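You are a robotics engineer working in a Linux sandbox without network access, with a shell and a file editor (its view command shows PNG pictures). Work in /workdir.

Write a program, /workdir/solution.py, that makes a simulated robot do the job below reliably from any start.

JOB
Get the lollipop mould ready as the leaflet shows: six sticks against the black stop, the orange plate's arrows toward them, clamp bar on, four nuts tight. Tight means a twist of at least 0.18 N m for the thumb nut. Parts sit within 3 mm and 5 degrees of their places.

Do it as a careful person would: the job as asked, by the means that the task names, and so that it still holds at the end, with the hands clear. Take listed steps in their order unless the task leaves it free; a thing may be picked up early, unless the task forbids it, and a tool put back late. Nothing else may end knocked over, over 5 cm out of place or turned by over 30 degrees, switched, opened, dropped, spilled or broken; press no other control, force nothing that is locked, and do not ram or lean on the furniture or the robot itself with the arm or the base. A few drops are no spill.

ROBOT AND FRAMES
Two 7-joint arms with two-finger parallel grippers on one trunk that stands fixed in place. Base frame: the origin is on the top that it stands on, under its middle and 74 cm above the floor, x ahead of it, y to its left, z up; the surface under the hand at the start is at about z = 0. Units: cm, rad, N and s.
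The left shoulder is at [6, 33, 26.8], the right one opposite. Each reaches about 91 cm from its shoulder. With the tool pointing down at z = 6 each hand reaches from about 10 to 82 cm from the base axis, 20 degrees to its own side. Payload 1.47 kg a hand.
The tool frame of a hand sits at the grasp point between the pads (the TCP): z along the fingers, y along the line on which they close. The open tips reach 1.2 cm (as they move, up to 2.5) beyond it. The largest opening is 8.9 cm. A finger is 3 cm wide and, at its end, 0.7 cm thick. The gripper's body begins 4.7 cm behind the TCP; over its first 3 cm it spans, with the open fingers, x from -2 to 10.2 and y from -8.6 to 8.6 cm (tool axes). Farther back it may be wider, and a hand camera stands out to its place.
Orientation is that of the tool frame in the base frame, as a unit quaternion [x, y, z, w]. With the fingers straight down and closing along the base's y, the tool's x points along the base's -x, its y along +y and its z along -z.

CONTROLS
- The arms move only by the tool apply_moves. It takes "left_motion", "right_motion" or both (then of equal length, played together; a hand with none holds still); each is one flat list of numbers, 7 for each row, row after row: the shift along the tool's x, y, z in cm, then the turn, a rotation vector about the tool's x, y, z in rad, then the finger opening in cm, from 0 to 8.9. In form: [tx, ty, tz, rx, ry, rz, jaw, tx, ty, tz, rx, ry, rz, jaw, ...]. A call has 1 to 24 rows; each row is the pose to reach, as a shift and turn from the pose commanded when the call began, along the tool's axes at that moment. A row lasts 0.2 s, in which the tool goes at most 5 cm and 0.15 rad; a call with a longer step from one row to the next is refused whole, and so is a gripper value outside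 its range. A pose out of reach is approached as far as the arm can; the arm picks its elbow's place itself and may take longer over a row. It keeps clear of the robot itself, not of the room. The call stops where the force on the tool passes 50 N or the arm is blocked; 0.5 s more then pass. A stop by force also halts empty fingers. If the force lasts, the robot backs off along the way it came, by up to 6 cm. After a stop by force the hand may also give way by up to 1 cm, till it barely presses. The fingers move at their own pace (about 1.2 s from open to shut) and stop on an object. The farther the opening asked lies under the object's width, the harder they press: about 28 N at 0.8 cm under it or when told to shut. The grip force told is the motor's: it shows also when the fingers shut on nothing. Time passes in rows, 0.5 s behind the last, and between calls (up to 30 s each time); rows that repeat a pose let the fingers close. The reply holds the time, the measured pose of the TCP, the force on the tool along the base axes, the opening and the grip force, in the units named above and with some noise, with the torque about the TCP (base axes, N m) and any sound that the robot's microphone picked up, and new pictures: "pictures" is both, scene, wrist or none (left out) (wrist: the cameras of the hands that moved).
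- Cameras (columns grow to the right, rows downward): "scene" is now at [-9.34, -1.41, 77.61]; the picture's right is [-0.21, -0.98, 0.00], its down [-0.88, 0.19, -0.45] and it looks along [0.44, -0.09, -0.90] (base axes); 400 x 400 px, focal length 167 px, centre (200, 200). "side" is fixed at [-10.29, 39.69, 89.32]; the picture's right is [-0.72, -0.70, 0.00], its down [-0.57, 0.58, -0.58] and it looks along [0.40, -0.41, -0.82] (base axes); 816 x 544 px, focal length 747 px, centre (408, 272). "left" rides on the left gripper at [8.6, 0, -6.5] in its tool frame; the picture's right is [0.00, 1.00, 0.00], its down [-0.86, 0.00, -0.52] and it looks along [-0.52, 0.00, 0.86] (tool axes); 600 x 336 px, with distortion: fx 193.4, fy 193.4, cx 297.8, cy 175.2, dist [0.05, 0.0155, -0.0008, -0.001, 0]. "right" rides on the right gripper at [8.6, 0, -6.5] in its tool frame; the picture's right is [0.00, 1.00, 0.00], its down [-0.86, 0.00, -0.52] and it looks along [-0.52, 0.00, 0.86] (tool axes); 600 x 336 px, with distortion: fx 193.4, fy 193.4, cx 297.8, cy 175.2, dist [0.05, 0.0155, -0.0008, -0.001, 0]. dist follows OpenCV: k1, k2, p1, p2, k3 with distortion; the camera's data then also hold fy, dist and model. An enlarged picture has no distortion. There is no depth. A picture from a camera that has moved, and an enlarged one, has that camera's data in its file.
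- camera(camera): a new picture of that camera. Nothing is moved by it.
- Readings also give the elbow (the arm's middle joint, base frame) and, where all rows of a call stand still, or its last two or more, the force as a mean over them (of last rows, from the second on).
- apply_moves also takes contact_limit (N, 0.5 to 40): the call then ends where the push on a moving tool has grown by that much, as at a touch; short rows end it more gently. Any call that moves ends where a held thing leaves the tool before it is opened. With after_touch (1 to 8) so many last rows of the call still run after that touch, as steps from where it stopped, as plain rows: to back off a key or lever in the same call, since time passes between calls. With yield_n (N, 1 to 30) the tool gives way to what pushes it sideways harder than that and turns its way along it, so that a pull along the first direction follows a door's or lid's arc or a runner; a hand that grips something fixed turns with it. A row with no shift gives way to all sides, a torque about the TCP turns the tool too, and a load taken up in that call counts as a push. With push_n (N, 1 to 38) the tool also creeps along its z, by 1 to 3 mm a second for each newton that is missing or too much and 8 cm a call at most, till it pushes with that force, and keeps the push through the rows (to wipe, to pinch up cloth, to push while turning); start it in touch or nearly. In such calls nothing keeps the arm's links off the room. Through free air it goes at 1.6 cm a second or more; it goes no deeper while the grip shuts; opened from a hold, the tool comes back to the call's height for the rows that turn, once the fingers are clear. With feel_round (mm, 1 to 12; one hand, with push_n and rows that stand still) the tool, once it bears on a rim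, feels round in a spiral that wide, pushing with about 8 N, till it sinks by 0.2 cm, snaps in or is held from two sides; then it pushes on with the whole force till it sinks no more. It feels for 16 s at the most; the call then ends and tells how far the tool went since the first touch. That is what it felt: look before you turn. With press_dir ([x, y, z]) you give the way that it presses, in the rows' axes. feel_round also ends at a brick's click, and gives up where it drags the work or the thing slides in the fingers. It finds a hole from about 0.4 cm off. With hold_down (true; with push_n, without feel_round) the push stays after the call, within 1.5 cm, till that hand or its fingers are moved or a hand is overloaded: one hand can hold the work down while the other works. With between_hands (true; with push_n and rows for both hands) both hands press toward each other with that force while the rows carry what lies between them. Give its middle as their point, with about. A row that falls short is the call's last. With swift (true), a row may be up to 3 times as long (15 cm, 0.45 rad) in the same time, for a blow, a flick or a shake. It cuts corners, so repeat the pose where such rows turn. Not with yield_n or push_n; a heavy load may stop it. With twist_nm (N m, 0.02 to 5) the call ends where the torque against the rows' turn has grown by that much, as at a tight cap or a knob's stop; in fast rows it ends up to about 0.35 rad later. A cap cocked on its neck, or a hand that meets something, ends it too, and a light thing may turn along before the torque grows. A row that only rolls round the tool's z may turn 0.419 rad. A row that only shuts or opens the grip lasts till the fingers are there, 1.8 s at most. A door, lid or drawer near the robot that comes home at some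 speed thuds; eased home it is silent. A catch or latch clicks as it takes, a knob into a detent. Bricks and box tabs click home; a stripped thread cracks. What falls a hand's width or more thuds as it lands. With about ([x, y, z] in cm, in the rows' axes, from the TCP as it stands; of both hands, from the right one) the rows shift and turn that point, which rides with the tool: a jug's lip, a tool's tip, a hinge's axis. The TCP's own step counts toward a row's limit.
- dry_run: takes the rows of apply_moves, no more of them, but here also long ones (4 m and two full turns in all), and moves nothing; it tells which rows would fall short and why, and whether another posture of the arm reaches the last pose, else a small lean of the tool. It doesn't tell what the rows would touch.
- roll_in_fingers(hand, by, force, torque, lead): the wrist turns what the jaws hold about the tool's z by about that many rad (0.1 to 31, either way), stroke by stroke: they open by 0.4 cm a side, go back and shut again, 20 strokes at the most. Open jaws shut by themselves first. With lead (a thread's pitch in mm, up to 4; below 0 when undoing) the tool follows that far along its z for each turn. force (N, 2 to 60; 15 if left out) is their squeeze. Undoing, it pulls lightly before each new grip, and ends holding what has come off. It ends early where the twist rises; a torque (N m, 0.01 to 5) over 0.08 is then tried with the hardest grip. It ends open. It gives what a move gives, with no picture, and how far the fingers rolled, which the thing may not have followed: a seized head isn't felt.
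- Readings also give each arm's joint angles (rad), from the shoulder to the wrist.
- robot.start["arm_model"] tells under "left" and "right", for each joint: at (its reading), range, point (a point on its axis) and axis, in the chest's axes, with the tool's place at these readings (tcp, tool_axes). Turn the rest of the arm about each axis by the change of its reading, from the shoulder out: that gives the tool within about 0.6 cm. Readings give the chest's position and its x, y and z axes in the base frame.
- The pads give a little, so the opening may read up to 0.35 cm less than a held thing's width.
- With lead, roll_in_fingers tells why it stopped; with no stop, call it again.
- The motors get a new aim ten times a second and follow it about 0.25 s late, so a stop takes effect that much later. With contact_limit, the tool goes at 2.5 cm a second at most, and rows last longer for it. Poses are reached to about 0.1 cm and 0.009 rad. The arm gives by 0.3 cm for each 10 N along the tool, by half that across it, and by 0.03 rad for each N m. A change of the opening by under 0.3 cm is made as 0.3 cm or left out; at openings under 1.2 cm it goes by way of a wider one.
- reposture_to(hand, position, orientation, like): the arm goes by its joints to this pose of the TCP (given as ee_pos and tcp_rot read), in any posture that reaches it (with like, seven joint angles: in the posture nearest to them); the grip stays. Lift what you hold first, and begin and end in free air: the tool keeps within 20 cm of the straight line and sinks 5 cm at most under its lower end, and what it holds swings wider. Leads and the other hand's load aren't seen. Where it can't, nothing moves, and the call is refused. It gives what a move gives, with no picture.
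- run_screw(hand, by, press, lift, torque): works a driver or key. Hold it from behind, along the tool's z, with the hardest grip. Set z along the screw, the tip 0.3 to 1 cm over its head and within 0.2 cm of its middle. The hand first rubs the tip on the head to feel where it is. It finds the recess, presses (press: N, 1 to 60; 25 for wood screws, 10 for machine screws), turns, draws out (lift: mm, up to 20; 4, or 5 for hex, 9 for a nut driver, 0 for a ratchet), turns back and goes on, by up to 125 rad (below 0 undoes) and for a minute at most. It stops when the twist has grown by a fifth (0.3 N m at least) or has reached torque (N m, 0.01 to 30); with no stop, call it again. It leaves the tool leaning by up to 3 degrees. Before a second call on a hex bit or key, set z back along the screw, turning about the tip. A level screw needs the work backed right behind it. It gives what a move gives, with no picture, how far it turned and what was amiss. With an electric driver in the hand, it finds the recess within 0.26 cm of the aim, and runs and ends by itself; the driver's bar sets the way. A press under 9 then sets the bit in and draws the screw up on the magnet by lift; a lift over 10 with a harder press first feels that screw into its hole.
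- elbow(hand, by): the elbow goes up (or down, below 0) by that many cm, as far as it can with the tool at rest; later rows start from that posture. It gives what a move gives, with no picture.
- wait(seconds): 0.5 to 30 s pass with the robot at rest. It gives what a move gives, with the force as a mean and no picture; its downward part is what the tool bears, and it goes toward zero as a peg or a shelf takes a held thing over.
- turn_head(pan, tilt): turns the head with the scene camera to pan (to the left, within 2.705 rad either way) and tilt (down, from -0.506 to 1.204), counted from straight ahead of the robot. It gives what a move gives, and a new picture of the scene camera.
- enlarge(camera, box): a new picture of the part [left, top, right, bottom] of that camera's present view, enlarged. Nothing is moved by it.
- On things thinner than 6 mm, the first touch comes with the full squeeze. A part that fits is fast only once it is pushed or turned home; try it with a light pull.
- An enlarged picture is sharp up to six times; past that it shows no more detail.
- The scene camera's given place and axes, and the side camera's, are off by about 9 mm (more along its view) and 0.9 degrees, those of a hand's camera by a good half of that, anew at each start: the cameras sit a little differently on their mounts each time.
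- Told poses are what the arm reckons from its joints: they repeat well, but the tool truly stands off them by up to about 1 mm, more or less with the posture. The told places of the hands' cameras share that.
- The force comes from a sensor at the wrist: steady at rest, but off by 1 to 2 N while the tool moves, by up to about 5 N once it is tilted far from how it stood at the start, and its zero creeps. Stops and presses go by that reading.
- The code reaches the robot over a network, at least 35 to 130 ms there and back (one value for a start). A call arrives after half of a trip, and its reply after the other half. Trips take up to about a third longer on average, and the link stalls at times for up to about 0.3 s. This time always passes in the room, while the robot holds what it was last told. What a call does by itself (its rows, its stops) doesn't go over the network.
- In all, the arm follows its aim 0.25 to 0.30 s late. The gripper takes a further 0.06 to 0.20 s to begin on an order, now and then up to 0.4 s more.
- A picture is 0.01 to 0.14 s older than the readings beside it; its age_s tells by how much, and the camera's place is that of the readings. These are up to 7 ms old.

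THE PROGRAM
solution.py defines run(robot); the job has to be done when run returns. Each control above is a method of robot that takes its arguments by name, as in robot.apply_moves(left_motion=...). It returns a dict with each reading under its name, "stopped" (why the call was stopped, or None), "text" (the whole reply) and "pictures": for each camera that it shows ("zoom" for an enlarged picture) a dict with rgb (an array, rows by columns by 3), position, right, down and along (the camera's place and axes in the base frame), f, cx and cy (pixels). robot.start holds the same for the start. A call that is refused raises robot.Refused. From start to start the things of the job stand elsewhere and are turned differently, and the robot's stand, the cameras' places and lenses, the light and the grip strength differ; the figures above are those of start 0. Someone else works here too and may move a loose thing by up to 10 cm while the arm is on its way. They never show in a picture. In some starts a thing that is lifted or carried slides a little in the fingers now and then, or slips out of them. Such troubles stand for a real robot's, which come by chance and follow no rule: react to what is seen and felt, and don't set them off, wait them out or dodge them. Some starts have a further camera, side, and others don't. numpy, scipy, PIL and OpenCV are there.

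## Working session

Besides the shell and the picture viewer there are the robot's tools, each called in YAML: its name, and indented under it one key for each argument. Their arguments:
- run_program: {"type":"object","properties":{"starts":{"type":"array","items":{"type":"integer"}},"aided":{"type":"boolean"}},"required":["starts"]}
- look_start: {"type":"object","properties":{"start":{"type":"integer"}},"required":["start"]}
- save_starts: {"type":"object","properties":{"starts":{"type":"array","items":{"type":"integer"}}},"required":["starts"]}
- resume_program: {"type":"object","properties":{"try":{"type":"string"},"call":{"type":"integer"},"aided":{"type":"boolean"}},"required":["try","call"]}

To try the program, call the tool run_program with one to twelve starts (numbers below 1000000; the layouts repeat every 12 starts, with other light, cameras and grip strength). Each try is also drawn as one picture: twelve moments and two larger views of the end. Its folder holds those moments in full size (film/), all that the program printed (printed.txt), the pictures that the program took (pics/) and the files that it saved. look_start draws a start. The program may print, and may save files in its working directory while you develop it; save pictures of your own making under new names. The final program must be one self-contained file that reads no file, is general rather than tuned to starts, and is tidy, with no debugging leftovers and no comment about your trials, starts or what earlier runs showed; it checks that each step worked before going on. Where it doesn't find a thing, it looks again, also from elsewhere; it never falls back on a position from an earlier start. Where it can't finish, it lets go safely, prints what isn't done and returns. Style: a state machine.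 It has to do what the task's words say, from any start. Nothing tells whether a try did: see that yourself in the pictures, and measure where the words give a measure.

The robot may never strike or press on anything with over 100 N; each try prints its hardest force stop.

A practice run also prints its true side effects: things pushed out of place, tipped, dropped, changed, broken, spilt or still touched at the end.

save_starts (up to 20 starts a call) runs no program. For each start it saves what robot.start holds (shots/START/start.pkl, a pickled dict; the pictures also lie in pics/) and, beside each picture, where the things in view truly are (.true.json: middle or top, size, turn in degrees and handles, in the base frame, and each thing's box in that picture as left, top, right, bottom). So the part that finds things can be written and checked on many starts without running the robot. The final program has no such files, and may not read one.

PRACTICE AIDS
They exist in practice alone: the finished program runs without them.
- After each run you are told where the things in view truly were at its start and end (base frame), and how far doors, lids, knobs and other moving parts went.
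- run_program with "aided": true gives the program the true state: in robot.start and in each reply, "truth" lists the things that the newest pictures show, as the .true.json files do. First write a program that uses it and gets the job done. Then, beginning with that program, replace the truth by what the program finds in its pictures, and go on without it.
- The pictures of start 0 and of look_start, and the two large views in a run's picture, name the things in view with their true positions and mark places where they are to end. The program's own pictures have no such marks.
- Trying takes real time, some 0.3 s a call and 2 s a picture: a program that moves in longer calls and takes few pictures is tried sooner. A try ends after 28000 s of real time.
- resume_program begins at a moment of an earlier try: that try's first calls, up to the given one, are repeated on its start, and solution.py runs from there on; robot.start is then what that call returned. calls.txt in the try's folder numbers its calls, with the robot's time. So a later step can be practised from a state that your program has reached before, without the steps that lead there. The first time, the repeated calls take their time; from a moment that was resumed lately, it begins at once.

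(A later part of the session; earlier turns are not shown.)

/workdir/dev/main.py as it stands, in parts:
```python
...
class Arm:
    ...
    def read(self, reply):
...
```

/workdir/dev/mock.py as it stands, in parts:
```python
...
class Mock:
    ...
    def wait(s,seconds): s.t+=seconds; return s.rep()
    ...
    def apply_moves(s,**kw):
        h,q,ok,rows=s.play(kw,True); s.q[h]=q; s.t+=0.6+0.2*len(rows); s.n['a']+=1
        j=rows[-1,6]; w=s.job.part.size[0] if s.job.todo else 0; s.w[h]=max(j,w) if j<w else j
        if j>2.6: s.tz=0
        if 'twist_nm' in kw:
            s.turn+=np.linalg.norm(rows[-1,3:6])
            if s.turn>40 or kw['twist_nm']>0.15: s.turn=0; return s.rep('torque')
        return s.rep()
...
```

```bash
cd /workdir && for s in 130 142 178; do echo == $s; grep "w5\.[56][0-9] g" runs/036_start$s/trace.txt | cut -c1-200 | head; done; for s in 94 82; do echo == $s;  grep "w5\.[56][0-9] g" runs/0*_start$s/trace.txt | cut -c1-220 | head; done; grep -n "class Mould" -A60 src/d_parts.py | head -120
```

```text
== 130
42 57.7 apply L1 [23.86,14.43,3.52] y84.5 l-0.00 w5.61 g23.3 F[2.6,-1.1,0.2] T[0.05,-0.19,0.13] q[1.8,-0.6,-1.3,2.9,-1.0,0.7,-0.2] 
43 62.6 apply L22 [23.66,11.37,3.44] y74.9 l-0.01 w5.61 g23.2 F[-0.5,5.6,-0.1] T[0.09,-0.02,0.19] q[2.0,-0.5,-1.4,2.8,-0.9,0.7,-0.3] 
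276 341.4 apply R1 [21.98,-18.97,3.86] y-90.8 l0.00 w5.61 g23.5 F[0.3,-0.2,-0.1] T[-0.01,-0.08,0.05] q[1.3,-0.6,-0.9,3.1,-0.8,0.7,-0.3] 
277 342.8 apply R4 [21.97,-18.93,5.43] y-90.8 l0.00 w5.61 g24.3 F[-0.3,-0.5,-1.6] T[0.07,-0.05,0.0] q[1.3,-0.7,-0.8,3.1,-0.8,0.8,-0.3] 
278 343.7 apply R1 [21.96,-18.94,8.56] y-90.8 l-0.00 w5.61 g23.6 F[-0.4,-1.0,-1.3] T[0.12,-0.04,0.01] q[1.3,-0.9,-0.8,3.1,-0.7,1.0,-0.3] 
282 347.1 apply R8 [30.61,9.75,8.47] y-105.3 l-0.00 w5.61 g24.4 F[0.1,-0.7,-1.7] T[0.1,-0.02,0.01] q[1.8,0.4,-0.8,2.1,0.4,0.8,-0.6] 
286 349.7 apply R3 [23.79,11.67,6.86] y-105.2 l-0.00 w5.61 g24.1 F[-0.4,-0.5,-1.3] T[0.07,-0.07,0.01] q[2.0,0.4,-0.8,2.2,0.4,0.7,-0.4] 
287 353.4 apply R15 [23.81,11.68,4.48] y-105.3 l0.00 w5.61 g23.6 F[-0.8,-0.8,0.1] T[0.1,-0.02,-0.04] q[2.0,0.5,-0.8,2.2,0.5,0.7,-0.5] stopped in row 15 (right hand): the force on the tool changed by a
== 142
== 178
44 61.5 apply L1 [23.82,14.37,3.53] y84.4 l-0.00 w5.59 g25.3 F[-0.9,0.7,1.6] T[-0.03,0.34,-0.27] q[1.8,-0.6,-1.3,2.9,-1.0,0.7,-0.2] 
45 66.5 apply L22 [23.66,11.3,3.41] y74.5 l-0.00 w5.59 g24.7 F[-2.3,4.8,-0.2] T[0.01,-0.4,0.24] q[2.0,-0.6,-1.4,2.8,-1.0,0.7,-0.3] 
379 478.1 apply R1 [22.07,-18.99,3.87] y-90.6 l0.00 w5.59 g24.1 F[0.0,0.8,0.3] T[-0.24,0.02,0.01] q[1.3,-0.6,-0.9,3.1,-0.8,0.7,-0.3] 
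380 479.5 apply R4 [22.04,-18.93,5.37] y-90.6 l-0.00 w5.59 g24.3 F[0.2,0.3,-1.7] T[-0.06,0.03,-0.01] q[1.3,-0.7,-0.9,3.1,-0.8,0.8,-0.3] 
381 480.3 apply R1 [22.12,-18.96,8.67] y-90.6 l-0.00 w5.59 g24.7 F[0.2,0.5,-1.2] T[-0.07,0.01,-0.01] q[1.3,-0.9,-0.8,3.1,-0.7,1.0,-0.3] 
385 483.8 apply R8 [30.41,9.68,8.56] y-105.5 l-0.00 w5.59 g24.3 F[0.4,0.4,-1.4] T[-0.06,0.04,-0.01] q[1.9,0.4,-0.9,2.1,0.4,0.8,-0.6] 
389 486.4 apply R3 [23.72,11.48,7.05] y-105.5 l-0.00 w5.59 g24.7 F[0.5,0.7,-1.4] T[-0.1,0.06,0.0] q[2.0,0.4,-0.8,2.2,0.5,0.7,-0.4] 
390 490.0 apply R14 [23.83,11.49,4.48] y-105.5 l-0.00 w5.59 g24.8 F[0.5,0.8,-1.3] T[-0.06,0.06,0.0] q[2.0,0.5,-0.8,2.2,0.5,0.7,-0.5] stopped in row 14 (right hand): the force on the tool changed by as
== 94
runs/031_start94/trace.txt:41 61.6 apply L8 [24.64,13.68,3.58] y74.8 l-0.01 w5.68 g27.8 F[-0.3,-1.4,-1.3] T[0.05,0.07,0.65] q[0.1,-0.3,0.9,2.9,0.5,0.5,-1.4] 
== 82
37 52.2 apply L1 [23.9,14.36,3.54] y84.3 l-0.00 w5.61 g18.0 F[-0.4,0.3,0.5] T[-0.01,0.03,-0.07] q[0.5,-0.3,0.4,3.0,0.3,0.4,-1.1] 
38 57.2 apply L22 [23.67,11.36,3.5] y74.5 l-0.01 w5.61 g17.7 F[0.6,4.2,-0.5] T[0.06,-0.1,0.28] q[0.5,-0.2,0.5,2.9,0.2,0.4,-1.1] 
272 337.3 apply R1 [22.05,-18.93,3.86] y-90.8 l-0.00 w5.61 g17.9 F[0.2,1.1,0.0] T[-0.01,0.01,-0.01] q[1.3,-0.6,-0.9,3.1,-0.9,0.7,-0.3] 
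273 338.7 apply R4 [22.07,-18.89,5.4] y-90.8 l-0.00 w5.61 g17.4 F[0.0,0.3,-1.4] T[-0.04,0.0,0.0] q[1.3,-0.7,-0.9,3.1,-0.8,0.8,-0.3] 
274 339.5 apply R1 [22.09,-18.9,8.58] y-90.6 l-0.00 w5.61 g17.5 F[0.3,0.7,-1.6] T[-0.09,0.05,-0.02] q[1.3,-0.9,-0.8,3.1,-0.7,1.0,-0.3] 
278 343.7 apply R8 [30.48,9.84,8.63] y-105.5 l-0.00 w5.61 g17.4 F[0.0,0.3,-1.4] T[-0.05,-0.01,-0.01] q[1.9,0.4,-0.9,2.1,0.4,0.8,-0.6] 
282 347.1 apply R3 [23.79,12.0,7.02] y-106.0 l0.00 w5.61 g17.8 F[0.0,0.3,-1.2] T[-0.05,0.0,-0.02] q[2.0,0.4,-0.8,2.2,0.5,0.7,-0.4] 
283 350.7 apply R14 [23.76,11.97,4.47] y-105.8 l-0.00 w5.61 g17.6 F[0.0,0.3,0.1] T[-0.1,0.06,0.0] q[2.0,0.5,-0.8,2.2,0.5,0.7,-0.5] stopped in row 14 (right hand): the force on the tool changed by as much as was asked; th
62:class Mould(Part):
63-    name, colour, sides = "mould", "any", (0, np.pi)
64-
65-    def __init__(self):
66-        edges = [rectangle((-6.39, -5.95), (-11.48, 11.48), 2.46, (0.15, 0.8)),
67-                 line((6.7, -14.5, 2), (6.7, 14.5, 2), 0.6),
68-                 line((-6.48, -14.4, 1.03), (-6.48, 14.4, 1.03), 0.6)]
69-        boxes = [((-6.48, -14.39, 0), (6.7, 14.39, 1)), ((1.1, -14.5, 0), (6.7, 14.5, 2)),
70-                 ((-6.4, -11.5, 0), (-5.95, 11.5, 2.46))]
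71-        boxes += [((x - 0.2, y - 0.2, 0), (x + 0.2, y + 0.2, STUD_TOP - 0.05)) for x, y in STUDS]
72-        for y in (-1, 1):
73-            edges += [line((1.1, 14.5 * y, 2), (6.7, 14.5 * y, 2), 0.35),
74-                      line((-2.4, 14.39 * y, 1.03), (0.5, 14.39 * y, 1.03), 0.3),
75-                      line((-6.48, 14.39 * y, 1.03), (-5.3, 14.39 * y, 1.03), 0.3)]
76-        for ends in zip(np.r_[-14.3, SLOTS + 0.495], np.r_[SLOTS - 0.495, 14.3]):
77-            edges += [rectangle((-4.77, -3.03), ends, 2.28, (0.35, 0.6)),
78-                      line((1.11, ends[0], 2), (1.11, ends[1], 2), 0.6)]
79-            boxes.append(((-4.77, ends[0], 0), (-3.03, ends[1], 2.28)))
80-        for y in SLOTS:
81-            edges.append(circle((3.9, y, 2), 1.595, 20, 2.7))
82-            edges += [line((1.11, y + side, 2), (2.3, y + side, 2), 0.35) for side in (-0.31, 0.31)]
83-        edges += [circle((x, y, STUD_TOP), 0.19, 8) for x, y in STUDS]
84-        super().__init__((13.2, 29), 0, 2.4, edges, boxes=boxes)
85-
86-    def grips(self):
87-        """It is taken across the block that holds the cavities."""
88-        for side in self.sides:
89-            yield downward((3.9, 0, 1.3 + fingertip(BLOCK_WIDTH)), np.pi / 2 + side)
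90-
91-
92-class Stick(Part):
93-    name, colour, least_score = "stick", "cream", 0.6
94-    rest_height, tip_height, room = 1.9, -0.47, 1.5
95-    holds = [(0, 0), (0.3, 0), (-0.3, 0)]
96-    corner, shifts = (0.5, 0.0), np.linspace(-3, 3, 31)
97-    in_hand = (0.1, 0.15, 0, 0, 0, 0.01), (0.15, 0.5, 0, 0, 0, 0.01)
98-
99-    def __init__(self):
100-        ends = [moved(circle((0, 0, 0), 0.24, 7, 0.6),
101-                      spun(pose((0, end, 0), (np.pi / 2, 0, 0)), side * np.pi / 2))
102-                for end in (-5, 5) for side in (-1, 1)]
103-        super().__init__((0.5, 10), -0.25, 0.25, ends,
104-                         rods=[(line((0, -4.8, 0), (0, 4.8, 0), 0.3), 0.25)],
105-                         boxes=[((-0.16, -4.99, -0.17), (0.16, 4.99, 0.17))])
106-
107-
108-class Strip(Part):
109-    """A flat part with a hole for a stud at either end."""
110-
111-    holds = [(0, 0), (0.3, 0), (0.5, 0), (0.7, 0)]
112-    corner, rest_height = (1.8, 0.9), 1.4
113-
114-    def __init__(self, width, thickness, cavities=()):
115-        x, y = (-width / 2, width / 2), (-14.48, 14.48)
116-        edges = [rectangle(x, y, thickness, (0.15, 0.6)), rectangle(x, y, 0, (0.3, 0.9))]
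117-        edges += [circle((0, end, thickness), 0.375, 12) for end in (-13.1, 13.1)]
118-        edges += [circle((0, middle, thickness), 1.6, 20) for middle in cavities]
119-        super().__init__((width, 29), 0, thickness, edges,
120-                         boxes=[((x[0], y[0], 0), (x[1], y[1], thickness))])
121-
122-
```

```bash
cd /workdir && cat > solution.py <<'E'
import numpy as np
def run(robot):
    def show(r): print(r['time'], r['left_ee_pos'], 'F', r['left_contact_force'], 'T', r['left_wrist_torque'], r['left_grip_width'], r['left_grip_force'], np.round(r['left_joint angles'],2).tolist(), r['stopped'])
    show(robot.wait(seconds=0.5))
    rows = np.array([[0.14*k, 0.013*k, 0, 0, 0, 0.0085*k, 4.7] for k in range(1, 23)])
    r = robot.apply_moves(left_motion=rows.ravel().tolist())
    show(r)
    if r['stopped']: print(r['text'])
E
```

```text
(no output)
```

resume_program:
  try: "036_start154"
  call: 40

```text
start 154: the program ran to its end; ended at 69 s after 2 calls; force stops 0; side effects: lp base is still touched; picture: runs/038_start154/film.png
truly, at the start (base frame, cm): lollipop mould base middle [20.1, 14.7, 2.0], turned -96.0 degrees; lollipop stick middle [35.8, 55.6, 1.9], turned -94.0 degrees; lollipop stick middle [35.5, 52.0, 1.9], turned -94.0 degrees; lollipop stick middle [35.3, 48.4, 1.9], turned -94.0 degrees; lollipop stick middle [35.0, 44.9, 1.9], turned -94.0 degrees; lollipop stick middle [34.7, 41.3, 1.9], turned -94.0 degrees; lollipop stick middle [34.5, 37.7, 1.9], turned -94.0 degrees; mould top plate middle [22.0, -18.9, 1.9], turned -91.0 degrees; clamp bar middle [14.0, -18.9, 1.8], turned -91.0 degrees; thumb nut middle [19.0, 48.4, 0.8], turned -73.0 degrees; thumb nut middle [16.7, 35.5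, 0.8], turned -68.0 degrees; thumb nut middle [18.9, 42.1, 0.8], turned -109.0 degrees; thumb nut middle [31.7, 25.3, 0.8], turned -88.0 degrees; mould leaflet middle [52.8, 18.1, 13.3], turned -92.0 degrees; stick rest middle [35.1, 46.6, 1.1], turned -94.0 degrees; cocoa butter tub middle [63.5, 48.5, 4.8], turned -90.0 degrees
truly, at the end (base frame, cm): lollipop mould base middle [19.7, 12.8, 2.0], turned -106.0 degrees; lollipop stick middle [35.8, 55.6, 1.9], turned -94.0 degrees; lollipop stick middle [35.5, 52.0, 1.9], turned -94.0 degrees; lollipop stick middle [35.3, 48.4, 1.9], turned -94.0 degrees; lollipop stick middle [35.0, 44.9, 1.9], turned -94.0 degrees; lollipop stick middle [34.7, 41.3, 1.9], turned -94.0 degrees; lollipop stick middle [34.5, 37.7, 1.9], turned -94.0 degrees; mould top plate middle [22.0, -18.9, 1.9], turned -91.0 degrees; clamp bar middle [14.0, -18.9, 1.8], turned -91.0 degrees; thumb nut middle [19.0, 48.4, 0.8], turned -73.0 degrees; thumb nut middle [16.7, 35.5, 0.8], turned -68.0 degrees; thumb nut middle [18.9, 42.1, 0.8], turned -109.0 degrees; thumb nut middle [31.7, 25.3, 0.8], turned -88.0 degrees; mould leaflet middle [52.8, 18.1, 13.3], turned -92.0 degrees; plate rest middle [18.0, -18.9, 0.7], turned -91.0 degrees; stick rest middle [35.1, 46.6, 1.1], turned -94.0 degrees
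64.2 [23.83, 14.35, 3.47] F [1.3, -1.0, 0.0] T [0.02, 0.15, 0.07] 5.59 25.9 [0.1, -0.36, 0.88, 2.97, 0.63, 0.49, -1.29] None
69.4 [23.25, 11.55, 3.43] F [-1.3, 6.4, -0.4] T [-0.08, -0.37, 0.12] 5.59 26.0 [0.09, -0.29, 0.94, 2.91, 0.55, 0.47, -1.33] None
```

```bash
cd /workdir && sed -i 's/tolist())$/tolist(), contact_limit=30)/' solution.py && grep apply_moves solution.py && sed -n 3p solution.py | cut -c1-250
```

```text
    r = robot.apply_moves(left_motion=rows.ravel().tolist(), contact_limit=30)
    def show(r): print(r['time'], r['left_ee_pos'], 'F', r['left_contact_force'], 'T', r['left_wrist_torque'], r['left_grip_width'], r['left_grip_force'], np.round(r['left_joint angles'],2).tolist(), r['stopped'])
```

resume_program:
  try: "036_start154"
  call: 40

```text
start 154: the program ran to its end; ended at 69 s after 2 calls; force stops 0; side effects: lp base is still touched; picture: runs/039_start154/film.png
truly, at the start (base frame, cm): lollipop mould base middle [20.1, 14.7, 2.0], turned -96.0 degrees; lollipop stick middle [35.8, 55.6, 1.9], turned -94.0 degrees; lollipop stick middle [35.5, 52.0, 1.9], turned -94.0 degrees; lollipop stick middle [35.3, 48.4, 1.9], turned -94.0 degrees; lollipop stick middle [35.0, 44.9, 1.9], turned -94.0 degrees; lollipop stick middle [34.7, 41.3, 1.9], turned -94.0 degrees; lollipop stick middle [34.5, 37.7, 1.9], turned -94.0 degrees; mould top plate middle [22.0, -18.9, 1.9], turned -91.0 degrees; clamp bar middle [14.0, -18.9, 1.8], turned -91.0 degrees; thumb nut middle [19.0, 48.4, 0.8], turned -73.0 degrees; thumb nut middle [16.7, 35.5, 0.8], turned -68.0 degrees; thumb nut middle [18.9, 42.1, 0.8], turned -109.0 degrees; thumb nut middle [31.7, 25.3, 0.8], turned -88.0 degrees; mould leaflet middle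 [52.8, 18.1, 13.3], turned -92.0 degrees; stick rest middle [35.1, 46.6, 1.1], turned -94.0 degrees; cocoa butter tub middle [63.5, 48.5, 4.8], turned -90.0 degrees
truly, at the end (base frame, cm): lollipop mould base middle [19.7, 12.8, 2.0], turned -106.0 degrees; lollipop stick middle [35.8, 55.6, 1.9], turned -94.0 degrees; lollipop stick middle [35.5, 52.0, 1.9], turned -94.0 degrees; lollipop stick middle [35.3, 48.4, 1.9], turned -94.0 degrees; lollipop stick middle [35.0, 44.9, 1.9], turned -94.0 degrees; lollipop stick middle [34.7, 41.3, 1.9], turned -94.0 degrees; lollipop stick middle [34.5, 37.7, 1.9], turned -94.0 degrees; mould top plate middle [22.0, -18.9, 1.9], turned -91.0 degrees; clamp bar middle [14.0, -18.9, 1.8], turned -91.0 degrees; thumb nut middle [19.0, 48.4, 0.8], turned -73.0 degrees; thumb nut middle [16.7, 35.5, 0.8], turned -68.0 degrees; thumb nut middle [18.9, 42.1, 0.8], turned -109.0 degrees; thumb nut middle [31.7, 25.3, 0.8], turned -88.0 degrees; mould leaflet middle [52.8, 18.1, 13.3], turned -92.0 degrees; plate rest middle [18.0, -18.9, 0.7], turned -91.0 degrees; stick rest middle [35.1, 46.6, 1.1], turned -94.0 degrees
64.2 [23.83, 14.35, 3.47] F [1.3, -1.0, 0.0] T [0.02, 0.15, 0.07] 5.59 25.9 [0.1, -0.36, 0.88, 2.97, 0.63, 0.49, -1.29] None
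69.4 [23.25, 11.55, 3.43] F [-1.3, 6.4, -0.4] T [-0.08, -0.37, 0.12] 5.59 26.0 [0.09, -0.29, 0.94, 2.91, 0.55, 0.47, -1.33] None
```

```bash
cd /workdir && cat dev/mk.sh; ls dev src; cat src/t_dev.py 2>/dev/null || cat dev/t_dev.py; grep -n "def level" -A8 src/a_geometry.py; sed -n 28,46p runs/036_start154/trace.txt | cut -c1-200
```

```text
#!/bin/bash
cd /workdir; python3 -c "
import glob
open('dev/main.py','w').write('\n\n\n'.join(open(f).read().strip('\n') for f in sorted(glob.glob('src/[a-z]_*.py')))+'\n')"
if [ -n "$1" ]; then cat dev/main.py dev/hooks.py dev/$1.py > solution.py; else cp dev/main.py solution.py; fi
python3 -m py_compile solution.py; wc -l dev/main.py; date
dev:
b0.png
b1.png
b2.png
e1.py
e10.py
e11.py
e12.py
e2.py
e3.py
e4.py
e5.py
e6.py
e9.py
ed.py
efit.py
endstate.py
fit0.py
fit1.pkl
fit1.py
fit2.pkl
fit2.py
grid.py
hooks.py
kin0.py
kin1.py
kin2.py
kin3.py
lib.py
m1.png
m2.png
m3.png
main.py
map1.py
map2.py
mk.sh
mock.py
mont.py
mounts.pkl
o1.txt
o2.txt
ortho.py
p1.py
scenes.png
showlog.py
st.py
stress.py
summ.py
t_collect.py
t_dev.py
t_drop.py
t_map.py
t_none.py
t_pos.py
t_x.py
tb.sh
tr.sh
truths.py
v1.py
v2.py
v3.py
v4.py
v5.py
v6.py
w1.py
w2.py
w3.py
w4.py
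w5.py
w6.py
w7.py
w8.py
x1.py
x2.py
x3.py
x4.py
x5.py
x6.py
x7.py
x8.py
xlib.py
y1.py
y2.py
y3.py
y4.py
y5.py
y6.py
y7.py
y8.py
y9.py
z1.py
z2.py
z3.py
z4.py
z5.py
z6.py
z7.py

src:
a_geometry.py
b_kinematics.py
c_vision.py
d_parts.py
e_arm.py
f_driver.py
g_job.py

57:def level(matrix):
58-    return flat(matrix[:3, 3], yaw_of(matrix))
59-
60-
61-def spun(matrix, yaw):
62-    return matrix @ flat((0, 0, 0), yaw)
63-
64-
65-def tipped(matrix, angle):
   # fit mould [5] sup 0.92 [19.9, 14.76, -0.02] y-5.6 p-0.001 r-0.004
   # mount [-0.29 -0.64  1.08] [-2.12 -2.57  9.03] [19.95, 14.72, -0.05] y-5.7 p-0.001 r-0.000
== stick 1:roomier_place t=39 call=26
27 45.0 repos L0 [21.47,15.05,21.49] y-5.5 l0.40 w8.89 g0.1 F[-0.1,-0.1,-0.4] T[0.01,0.03,-0.02] q[0.8,-0.5,-0.2,2.5,0.1,1.4,-2.6] 
28 47.1 apply L1 [21.47,15.04,21.48] y-5.5 l0.40 w1.95 g0.0 F[-0.1,0.1,-0.4] T[-0.02,0.04,0.0] q[0.8,-0.5,-0.2,2.5,0.1,1.4,-2.6] 
30 48.2 enlar [86, 50, 508, 287] view6
31 50.3 apply L1 [21.47,15.04,21.47] y-5.5 l0.40 w8.84 g0.1 F[-0.2,-0.1,-0.4] T[0.0,0.03,-0.01] q[0.8,-0.5,-0.2,2.5,0.1,1.4,-2.6] 
33 51.4 enlar [86, 50, 508, 287] view7
   # room [19.95, 14.72, -0.05] y-5.7 p-0.001 r-0.000 -1.6300692835056179 -> [19.95, 11.72, -0.05] y-16.0 p-0.001 r0.000 1.7783286993649678
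34 53.4 apply L1 [21.47,15.04,21.46] y-5.5 l0.40 w6.76 g0.0 F[-0.3,0.0,-0.4] T[0.0,0.01,-0.01] q[0.8,-0.5,-0.2,2.5,0.1,1.4,-2.6] 
35 55.8 repos L0 [23.8,14.31,11.99] y84.3 l-0.00 w6.76 g0.1 F[-0.1,-0.4,0.1] T[0.07,-0.02,-0.01] q[0.2,-0.8,0.7,2.9,0.6,1.0,-1.3] 
== stick 1:track_mould t=56 call=35
37 56.9 enlar [59, 0, 600, 303] view8
   # fit mould [8] sup 0.90 [19.95, 14.71, -0.04] y-5.8 p-0.001 r-0.000 d [0.0, -0.2, 0.1, -1.2, 0.5, -1.2]
38 58.4 apply L3 [23.86,14.36,7.49] y84.2 l0.01 w6.76 g0.0 F[-0.2,0.0,-0.2] T[0.01,-0.04,0.0] q[0.2,-0.6,0.8,2.9,0.6,0.7,-1.3] 
39 61.8 apply L14 [23.86,14.34,3.46] y84.2 l0.00 w6.76 g0.0 F[-0.3,-0.1,0.1] T[0.02,-0.05,-0.01] q[0.1,-0.4,0.9,3.0,0.6,0.5,-1.3] 
40 63.1 apply L1 [23.85,14.34,3.46] y84.3 l0.01 w5.59 g26.8 F[-1.7,0.7,3.7] T[0.18,0.35,-0.06] q[0.1,-0.4,0.9,3.0,0.6,0.5,-1.3] 
41 65.7 apply L13 [23.67,13.51,3.44] y81.7 l0.00 w5.59 g25.4 F[-1.7,-4.2,-0.2] T[-0.13,0.24,-0.1] q[0.1,-0.3,0.9,2.9,0.6,0.5,-1.3] stops so far: 1, the hardest at 50 N stopped in row 10 (left hand): t
42 67.4 apply L1 [23.66,13.51,3.44] y81.8 l0.00 w6.81 g0.0 F[-0.2,0.2,-0.2] T[-0.03,-0.03,-0.01] q[0.1,-0.3,0.9,2.9,0.6,0.5,-1.3] stops so far: 1, the hardest at 50 N
```

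```bash
cd /workdir && cat > solution.py <<'E'
import numpy as np
from scipy.spatial.transform import Rotation as R
def run(robot):
    def show(t, r): print(t, r['time'], r['left_ee_pos'], 'F', r['left_contact_force'], 'T', r['left_wrist_torque'], r['left_grip_width'], (r['stopped'] or '')[:70])
    def M(r):
        m = np.eye(4); m[:3,:3] = R.from_quat(r['left_tcp_rot']).as_matrix(); m[:3,3] = r['left_ee_pos']; return m
    r = robot.wait(seconds=0.5); show('start', r)
    home = M(r); aim = home.copy()
    def P(v):
        m = np.eye(4); m[:3,:3] = R.from_rotvec(v[3:]).as_matrix(); m[:3,3] = v[:3]; return m
    def go(goal, n, tag):
        nonlocal aim
        d = np.linalg.inv(aim) @ goal
        v = np.r_[d[:3,3], R.from_matrix(d[:3,:3]).as_rotvec()]
        rows = np.array([[*(v*k/n), 4.7] for k in range(1, n+1)])
        r = robot.apply_moves(left_motion=rows.ravel().tolist(), contact_limit=30)
        if n > 1 or r['stopped']: show(tag, r)
        aim = M(r) if r['stopped'] else goal
    for dz in (0, 0, -0.15, -0.15, -0.3, -0.3, 0.1, 0.1):
        go(home @ P(np.array([0, 0, dz, 0, 0, 0])), 1, 'lift')
        go(home @ P(np.array([3.55, -0.21, dz, 0, 0, 0.173])), 24, f'out {dz}')
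        go(home @ P(np.array([0, 0, dz, 0, 0, 0])), 24, f'back {dz}')
E
```

```text
(no output)
```

resume_program:
  try: "036_start154"
  call: 40

```text
start 154: the program ran to its end; ended at 143 s after 25 calls; force stops 5, the hardest at 50 N; side effects: lp base is still touched; picture: runs/040_start154/film.png
truly, at the start (base frame, cm): lollipop mould base middle [20.1, 14.7, 2.0], turned -96.0 degrees; lollipop stick middle [35.8, 55.6, 1.9], turned -94.0 degrees; lollipop stick middle [35.5, 52.0, 1.9], turned -94.0 degrees; lollipop stick middle [35.3, 48.4, 1.9], turned -94.0 degrees; lollipop stick middle [35.0, 44.9, 1.9], turned -94.0 degrees; lollipop stick middle [34.7, 41.3, 1.9], turned -94.0 degrees; lollipop stick middle [34.5, 37.7, 1.9], turned -94.0 degrees; mould top plate middle [22.0, -18.9, 1.9], turned -91.0 degrees; clamp bar middle [14.0, -18.9, 1.8], turned -91.0 degrees; thumb nut middle [19.0, 48.4, 0.8], turned -73.0 degrees; thumb nut middle [16.7, 35.5, 0.8], turned -68.0 degrees; thumb nut middle [18.9, 42.1, 0.8], turned -109.0 degrees; thumb nut middle [31.7, 25.3, 0.8], turned -88.0 degrees; mould leaflet middle [52.8, 18.1, 13.3], turned -92.0 degrees; stick rest middle [35.1, 46.6, 1.1], turned -94.0 degrees; cocoa butter tub middle [63.5, 48.5, 4.8], turned -90.0 degrees
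truly, at the end (base frame, cm): lollipop mould base middle [20.3, 15.3, 2.0], turned -96.0 degrees; lollipop stick middle [35.8, 55.6, 1.9], turned -94.0 degrees; lollipop stick middle [35.5, 52.0, 1.9], turned -94.0 degrees; lollipop stick middle [35.3, 48.4, 1.9], turned -94.0 degrees; lollipop stick middle [35.0, 44.9, 1.9], turned -94.0 degrees; lollipop stick middle [34.7, 41.3, 1.9], turned -94.0 degrees; lollipop stick middle [34.5, 37.7, 1.9], turned -94.0 degrees; mould top plate middle [22.0, -18.9, 1.9], turned -91.0 degrees; clamp bar middle [14.0, -18.9, 1.8], turned -91.0 degrees; thumb nut middle [19.0, 48.4, 0.8], turned -73.0 degrees; thumb nut middle [16.7, 35.5, 0.8], turned -68.0 degrees; thumb nut middle [18.9, 42.1, 0.8], turned -109.0 degrees; thumb nut middle [31.7, 25.3, 0.8], turned -88.0 degrees; mould leaflet middle [52.8, 18.1, 13.3], turned -92.0 degrees; plate rest middle [18.0, -18.9, 0.7], turned -91.0 degrees; stick rest middle [35.1, 46.6, 1.1], turned -94.0 degrees
start 64.2 [23.83, 14.35, 3.47] F [1.3, -1.0, 0.0] T [0.02, 0.15, 0.07] 5.59 
out 0 66.8 [23.81, 14.09, 3.42] F [-2.3, -5.3, -0.1] T [-0.07, 0.0, -0.05] 5.59 stopped in row 5 (left hand): the force on the tool passed its limit a
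back 0 72.2 [23.84, 14.45, 3.46] F [-1.0, -2.0, -0.1] T [-0.06, 0.0, -0.26] 5.59 
out 0 75.2 [23.75, 14.03, 3.45] F [-1.9, -0.7, 0.1] T [0.05, -0.41, -0.15] 5.59 stopped in row 8 (left hand): the force on the tool passed its limit a
back 0 80.7 [23.77, 14.28, 3.46] F [-0.5, -5.0, -0.1] T [0.05, 0.14, -0.11] 5.59 
out -0.15 87.1 [23.67, 10.99, 3.53] F [0.0, 1.6, -4.6] T [0.26, 0.21, 0.46] 5.59 
back -0.15 92.6 [23.9, 14.15, 3.67] F [-2.3, -5.5, -1.5] T [-0.21, -0.33, -0.08] 5.59 
out -0.15 99.0 [23.71, 11.07, 3.5] F [-0.5, 5.5, -2.8] T [-0.03, 0.04, -0.01] 5.59 
back -0.15 104.5 [23.89, 14.21, 3.64] F [-3.5, -4.5, -0.2] T [-0.22, -0.03, -0.28] 5.59 
out -0.3 110.9 [23.68, 10.98, 3.66] F [-1.9, 4.0, -4.5] T [0.04, -0.53, -0.04] 5.59 
back -0.3 116.4 [23.89, 14.21, 3.85] F [-1.1, -4.0, -2.3] T [-0.03, -0.15, -0.29] 5.59 
out -0.3 119.8 [23.64, 13.65, 3.79] F [-3.0, -1.9, -2.8] T [-0.04, -0.14, -0.14] 5.59 stopped in row 10 (left hand): the force on the tool passed its limit 
back -0.3 125.4 [23.91, 14.17, 3.81] F [-3.1, -5.4, 0.1] T [-0.16, 0.02, -0.37] 5.59 
out 0.1 128.1 [23.88, 14.08, 3.74] F [-0.7, -0.5, -4.2] T [-0.09, -0.32, 0.23] 5.59 stopped in row 6 (left hand): the force on the tool passed its limit a
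back 0.1 133.6 [23.89, 14.1, 3.73] F [-6.3, -4.5, 7.0] T [0.02, 0.26, -0.22] 5.59 
out 0.1 137.5 [23.69, 13.21, 3.48] F [-3.9, -2.0, -3.0] T [-0.14, -0.24, -0.04] 5.59 stopped in row 12 (left hand): the force on the tool passed its limit 
back 0.1 142.9 [23.95, 14.14, 3.47] F [-4.0, -5.2, 4.2] T [-0.04, -0.03, -0.44] 5.59
```

```bash
cd /workdir && cat > solution.py <<'E'
import numpy as np
from scipy.spatial.transform import Rotation as R
def run(robot):
    def show(t, r): print(t, r['time'], r['left_ee_pos'], 'F', r['left_contact_force'], r['left_grip_force'], (r['stopped'] or '')[:17])
    def M(r):
        m = np.eye(4); m[:3,:3] = R.from_quat(r['left_tcp_rot']).as_matrix(); m[:3,3] = r['left_ee_pos']; return m
    r = robot.wait(seconds=0.5); show('start', r)
    home = M(r); aim = home.copy()
    def P(v):
        v = np.array(v, float)
        m = np.eye(4); m[:3,:3] = R.from_rotvec(v[3:]).as_matrix(); m[:3,3] = v[:3]; return m
    def go(goal, n, jaw=4.7, **kw):
        nonlocal aim
        d = np.linalg.inv(aim) @ goal
        v = np.r_[d[:3,3], R.from_matrix(d[:3,:3]).as_rotvec()]
        rows = np.array([[*(v*k/n), jaw] for k in range(1, n+1)])
        r = robot.apply_moves(left_motion=rows.ravel().tolist(), **kw)
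        aim = M(r) if r['stopped'] else goal
        return r
    V = np.array([3.55, -0.21, 0, 0, 0, 0.173])
    for mode in ('fast', 'steps', 'mid', 'noturn'):
        for rep in range(5):
            if mode == 'fast': r = go(home @ P(V), 4)
            if mode == 'mid': r = go(home @ P(V), 9, contact_limit=30)
            if mode == 'noturn': r = go(home @ P(V * (1, 1, 1, 1, 1, 0)), 24, contact_limit=30)
            if mode == 'steps':
                for k in range(1, 13):
                    r = go(home @ P(V * k / 12), 1)
                    if r['stopped']: break
            show(mode, r)
            r = go(home, 12)
            if r['stopped']: show('BACK', r)
E
```

```text
(no output)
```

resume_program:
  try: "036_start154"
  call: 40

```text
start 154: the program ran to its end; ended at 194 s after 78 calls; force stops 17, the hardest at 50 N; side effects: lp base is still touched; picture: runs/041_start154/film.png
truly, at the start (base frame, cm): lollipop mould base middle [20.1, 14.7, 2.0], turned -96.0 degrees; lollipop stick middle [35.8, 55.6, 1.9], turned -94.0 degrees; lollipop stick middle [35.5, 52.0, 1.9], turned -94.0 degrees; lollipop stick middle [35.3, 48.4, 1.9], turned -94.0 degrees; lollipop stick middle [35.0, 44.9, 1.9], turned -94.0 degrees; lollipop stick middle [34.7, 41.3, 1.9], turned -94.0 degrees; lollipop stick middle [34.5, 37.7, 1.9], turned -94.0 degrees; mould top plate middle [22.0, -18.9, 1.9], turned -91.0 degrees; clamp bar middle [14.0, -18.9, 1.8], turned -91.0 degrees; thumb nut middle [19.0, 48.4, 0.8], turned -73.0 degrees; thumb nut middle [16.7, 35.5, 0.8], turned -68.0 degrees; thumb nut middle [18.9, 42.1, 0.8], turned -109.0 degrees; thumb nut middle [31.7, 25.3, 0.8], turned -88.0 degrees; mould leaflet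 middle [52.8, 18.1, 13.3], turned -92.0 degrees; stick rest middle [35.1, 46.6, 1.1], turned -94.0 degrees; cocoa butter tub middle [63.5, 48.5, 4.8], turned -90.0 degrees
truly, at the end (base frame, cm): lollipop mould base middle [20.2, 15.5, 2.0], turned -96.0 degrees; lollipop stick middle [35.8, 55.6, 1.9], turned -94.0 degrees; lollipop stick middle [35.5, 52.0, 1.9], turned -94.0 degrees; lollipop stick middle [35.3, 48.4, 1.9], turned -94.0 degrees; lollipop stick middle [35.0, 44.9, 1.9], turned -94.0 degrees; lollipop stick middle [34.7, 41.3, 1.9], turned -94.0 degrees; lollipop stick middle [34.5, 37.7, 1.9], turned -94.0 degrees; mould top plate middle [22.0, -18.9, 1.9], turned -91.0 degrees; clamp bar middle [14.0, -18.9, 1.8], turned -91.0 degrees; thumb nut middle [19.0, 48.4, 0.8], turned -73.0 degrees; thumb nut middle [16.7, 35.5, 0.8], turned -68.0 degrees; thumb nut middle [18.9, 42.1, 0.8], turned -109.0 degrees; thumb nut middle [31.7, 25.3, 0.8], turned -88.0 degrees; mould leaflet middle [52.8, 18.1, 13.3], turned -92.0 degrees; plate rest middle [18.0, -18.9, 0.7], turned -91.0 degrees; stick rest middle [35.1, 46.6, 1.1], turned -94.0 degrees
start 64.2 [23.83, 14.35, 3.47] F [1.3, -1.0, 0.0] 25.9 
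fast 65.6 [23.7, 12.78, 3.45] F [0.4, -5.4, 0.1] 25.9 stopped in row 4 
fast 70.2 [23.64, 11.39, 3.42] F [-1.9, 8.8, 3.9] 26.4 
fast 74.6 [23.72, 13.33, 3.49] F [-0.1, -2.8, -0.2] 26.0 stopped in row 4 
fast 79.1 [23.68, 12.52, 3.46] F [-0.9, -1.8, 0.4] 26.0 stopped in row 4 
fast 83.5 [23.77, 13.58, 3.47] F [-4.1, -3.9, 0.3] 26.2 stopped in row 3 
steps 98.2 [23.7, 11.31, 3.46] F [0.6, 3.3, 0.1] 26.0 
steps 107.0 [23.64, 13.1, 3.43] F [-1.3, -0.1, 0.3] 26.1 stopped in row 1 
steps 121.0 [23.64, 11.13, 3.41] F [0.1, 8.0, 0.1] 26.1 
steps 130.8 [23.56, 12.7, 3.44] F [1.4, 1.3, -0.1] 26.0 stopped in row 1 
steps 138.7 [23.72, 13.3, 3.43] F [-3.2, 1.2, 5.2] 26.1 stopped in row 1 
mid 143.7 [23.58, 12.96, 3.42] F [0.3, 1.2, 2.7] 26.0 stopped in row 7 
mid 148.2 [23.65, 13.58, 3.41] F [-6.6, 0.2, 5.1] 26.4 stopped in row 5 
mid 153.2 [23.77, 13.0, 3.46] F [-4.5, -0.2, 2.4] 26.0 stopped in row 6 
mid 158.1 [23.68, 12.95, 3.46] F [-4.7, -1.3, 1.6] 26.2 stopped in row 7 
mid 162.7 [23.78, 13.65, 3.45] F [-6.4, -1.0, 1.8] 26.0 stopped in row 5 
noturn 168.8 [23.75, 13.3, 3.46] F [-0.3, -2.9, 0.2] 26.5 stopped in row 12
noturn 174.4 [23.67, 13.58, 3.45] F [-3.3, 0.4, 2.9] 27.0 stopped in row 10
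noturn 180.4 [23.75, 13.26, 3.44] F [-0.5, -3.7, 0.0] 26.4 stopped in row 12
noturn 185.6 [23.67, 13.98, 3.46] F [-3.6, 0.5, 4.0] 26.1 stopped in row 8 
noturn 191.0 [23.78, 13.68, 3.42] F [-3.4, -3.2, 0.1] 26.2 stopped in row 9
```

```bash
cd /workdir && ls runs/041_start154 runs/041_start154/film runs/037_start154/pics
```

```text
runs/037_start154/pics:
068_scene.json
068_scene.png

runs/041_start154:
calls.txt
film
film.png
printed.txt
solution.py

runs/041_start154/film:
00_62s.png
01_75s.png
02_82s.png
03_93s.png
04_107s.png
05_113s.png
06_126s.png
07_134s.png
08_151s.png
09_172s.png
10_183s.png
11_194s.png
```

View /workdir/runs/041_start154/film.png

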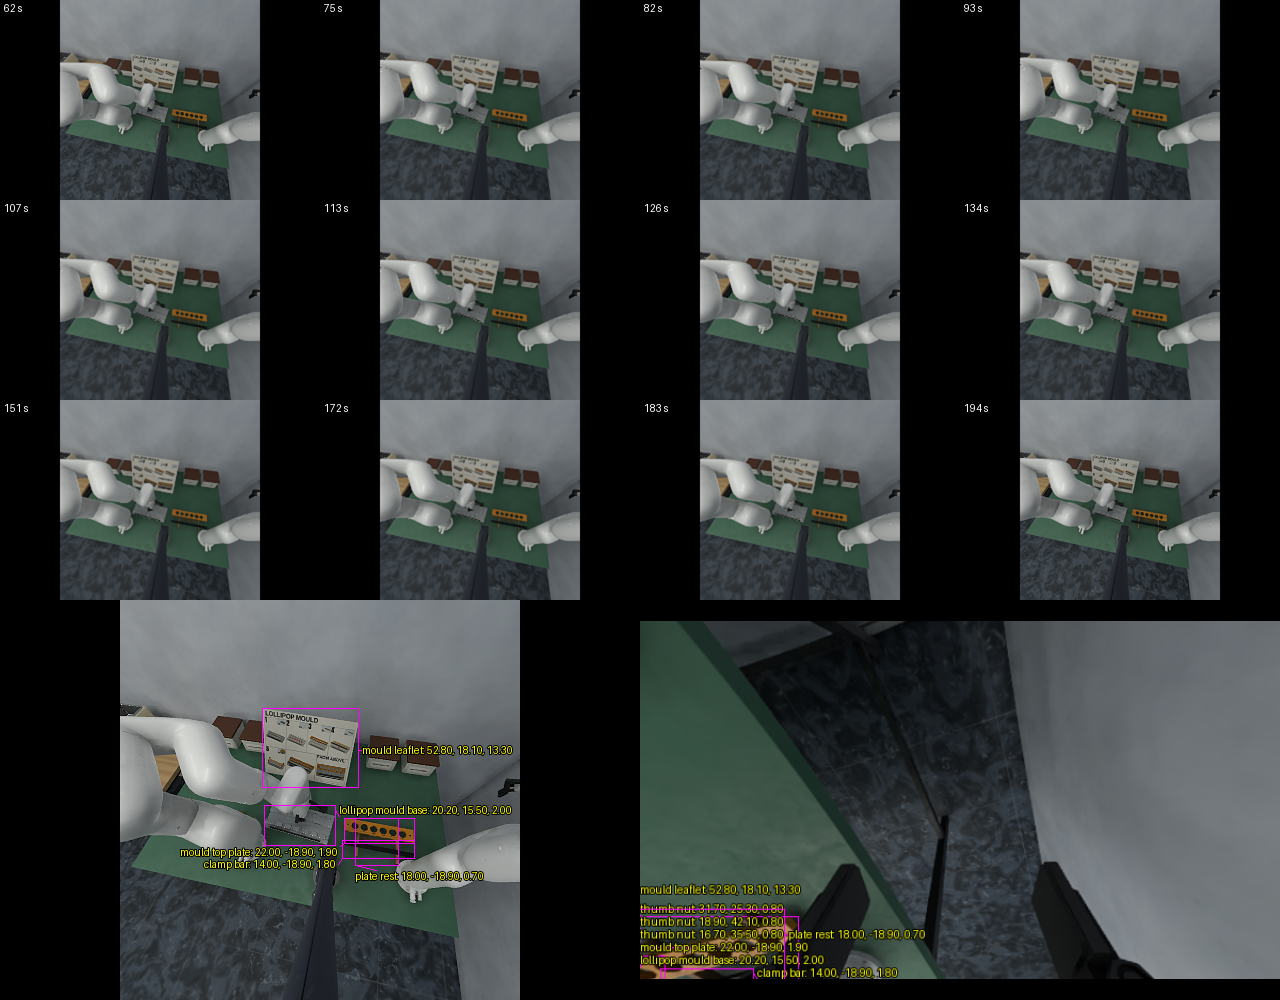

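```bash
cd /workdir && python3 - <<'E'
s=open('solution.py').read()
i=s.index("    for mode in")
s=s[:i]+'''    for up in (0.3, 0.6, 0.9, 1.2):
        go(home @ P((0, 0, -up, 0, 0, 0)), 2)
        r = robot.wait(seconds=0.5); show(f'up {up}', r); print(r['left_wrist_torque'])
    U = np.array([0, 0, -1.2, 0, 0, 0])
    for rep in range(6):
        show('out', go(home @ P(V + U), 12, contact_limit=10))
        show('back', go(home @ P(U), 12, contact_limit=10))
    show('down', go(home, 8))
    show('open', go(home, 1, jaw=6.8))
'''
open('solution.py','w').write(s)
E
```

```text
(no output)
```

resume_program:
  try: "036_start154"
  call: 40

```text
start 154: the program ran to its end; ended at 115 s after 23 calls; force stops 0; side effects: none; picture: runs/042_start154/film.png
truly, at the start (base frame, cm): lollipop mould base middle [20.1, 14.7, 2.0], turned -96.0 degrees; lollipop stick middle [35.8, 55.6, 1.9], turned -94.0 degrees; lollipop stick middle [35.5, 52.0, 1.9], turned -94.0 degrees; lollipop stick middle [35.3, 48.4, 1.9], turned -94.0 degrees; lollipop stick middle [35.0, 44.9, 1.9], turned -94.0 degrees; lollipop stick middle [34.7, 41.3, 1.9], turned -94.0 degrees; lollipop stick middle [34.5, 37.7, 1.9], turned -94.0 degrees; mould top plate middle [22.0, -18.9, 1.9], turned -91.0 degrees; clamp bar middle [14.0, -18.9, 1.8], turned -91.0 degrees; thumb nut middle [19.0, 48.4, 0.8], turned -73.0 degrees; thumb nut middle [16.7, 35.5, 0.8], turned -68.0 degrees; thumb nut middle [18.9, 42.1, 0.8], turned -109.0 degrees; thumb nut middle [31.7, 25.3, 0.8], turned -88.0 degrees; mould leaflet middle [52.8, 18.1, 13.3], turned -92.0 degrees; stick rest middle [35.1, 46.6, 1.1], turned -94.0 degrees; cocoa butter tub middle [63.5, 48.5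, 4.8], turned -90.0 degrees
truly, at the end (base frame, cm): lollipop mould base middle [20.2, 14.1, 2.0], turned -98.0 degrees; lollipop stick middle [35.8, 55.6, 1.9], turned -94.0 degrees; lollipop stick middle [35.5, 52.0, 1.9], turned -94.0 degrees; lollipop stick middle [35.3, 48.4, 1.9], turned -94.0 degrees; lollipop stick middle [35.0, 44.9, 1.9], turned -94.0 degrees; lollipop stick middle [34.7, 41.3, 1.9], turned -94.0 degrees; lollipop stick middle [34.5, 37.7, 1.9], turned -94.0 degrees; mould top plate middle [22.0, -18.9, 1.9], turned -91.0 degrees; clamp bar middle [14.0, -18.9, 1.8], turned -91.0 degrees; thumb nut middle [19.0, 48.4, 0.8], turned -73.0 degrees; thumb nut middle [16.7, 35.5, 0.8], turned -68.0 degrees; thumb nut middle [18.9, 42.1, 0.8], turned -109.0 degrees; thumb nut middle [31.7, 25.3, 0.8], turned -88.0 degrees; mould leaflet middle [52.8, 18.1, 13.3], turned -92.0 degrees; plate rest middle [18.0, -18.9, 0.7], turned -91.0 degrees; stick rest middle [35.1, 46.6, 1.1], turned -94.0 degrees
start 64.2 [23.83, 14.35, 3.47] F [1.3, -1.0, 0.0] 25.9 
up 0.3 66.5 [23.75, 14.41, 3.5] F [-1.1, -0.2, -8.0] 26.0 
[0.08, -0.12, 0.2]
up 0.6 68.9 [23.83, 14.37, 3.78] F [-0.9, -0.1, -13.6] 26.2 
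[0.01, -0.5, -0.01]
up 0.9 71.1 [23.86, 14.35, 4.06] F [-0.2, -0.1, -13.4] 25.9 
[-0.03, -0.5, -0.01]
up 1.2 73.4 [23.88, 14.33, 4.32] F [-0.3, 0.0, -13.4] 26.0 
[-0.04, -0.5, -0.01]
out 76.5 [23.66, 10.74, 4.72] F [-0.1, 0.1, -13.4] 26.3 
back 79.3 [23.85, 13.53, 4.74] F [-0.2, 0.0, -0.1] 0.0 stopped in row 11
out 82.4 [23.71, 10.82, 4.64] F [-0.4, -0.2, -0.2] 0.0 
back 85.5 [23.83, 14.34, 4.61] F [-0.3, -0.3, 0.0] 0.2 
out 88.6 [23.63, 10.76, 4.56] F [-0.2, 0.1, 0.0] 0.2 
back 91.7 [23.77, 14.36, 4.61] F [-0.3, -0.2, 0.2] 0.1 
out 94.8 [23.71, 10.78, 4.62] F [-0.5, -0.4, -0.2] 0.2 
back 97.9 [23.79, 14.33, 4.58] F [-0.4, -0.4, 0.0] 0.0 
out 101.0 [23.66, 10.82, 4.63] F [-0.2, 0.1, 0.0] 0.1 
back 104.0 [23.8, 14.35, 4.63] F [-0.1, -0.2, 0.0] 0.0 
out 107.1 [23.67, 10.8, 4.62] F [-0.3, -0.1, -0.1] 0.1 
back 110.2 [23.78, 14.36, 4.61] F [-0.4, -0.3, -0.1] 0.1 
down 113.0 [24.04, 14.3, 4.36] F [-2.8, 10.0, 30.5] 7.0 
open 115.2 [24.05, 14.35, 4.36] F [-0.2, 0.0, -0.1] 0.1
```

```bash
cd /workdir && python3 - <<'E'
s=open('solution.py').read()
i=s.index("    for up in")
s=s[:i]+'''    for jaw, up in ((5.65, 0), (5.5, 0), (5.3, 0), (5.5, 0.15)):
        go(home, 1, jaw=6.8)
        show(f'grip {jaw}', go(home, 1, jaw=jaw))
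        U = np.array([0, 0, -up, 0, 0, 0])
        for rep in range(5):
            show(f'out {jaw} {up}', go(home @ P(V + U), 16, jaw, contact_limit=30))
            r = go(home @ P(U), 12, jaw)
            if r['stopped']: show('BACK', r)
    show('open', go(home, 1, jaw=6.8))
'''
s=s.replace("r['left_grip_force'],", "r['left_grip_force'], r['left_grip_width'],")
open('solution.py','w').write(s)
E
```

```text
(no output)
```

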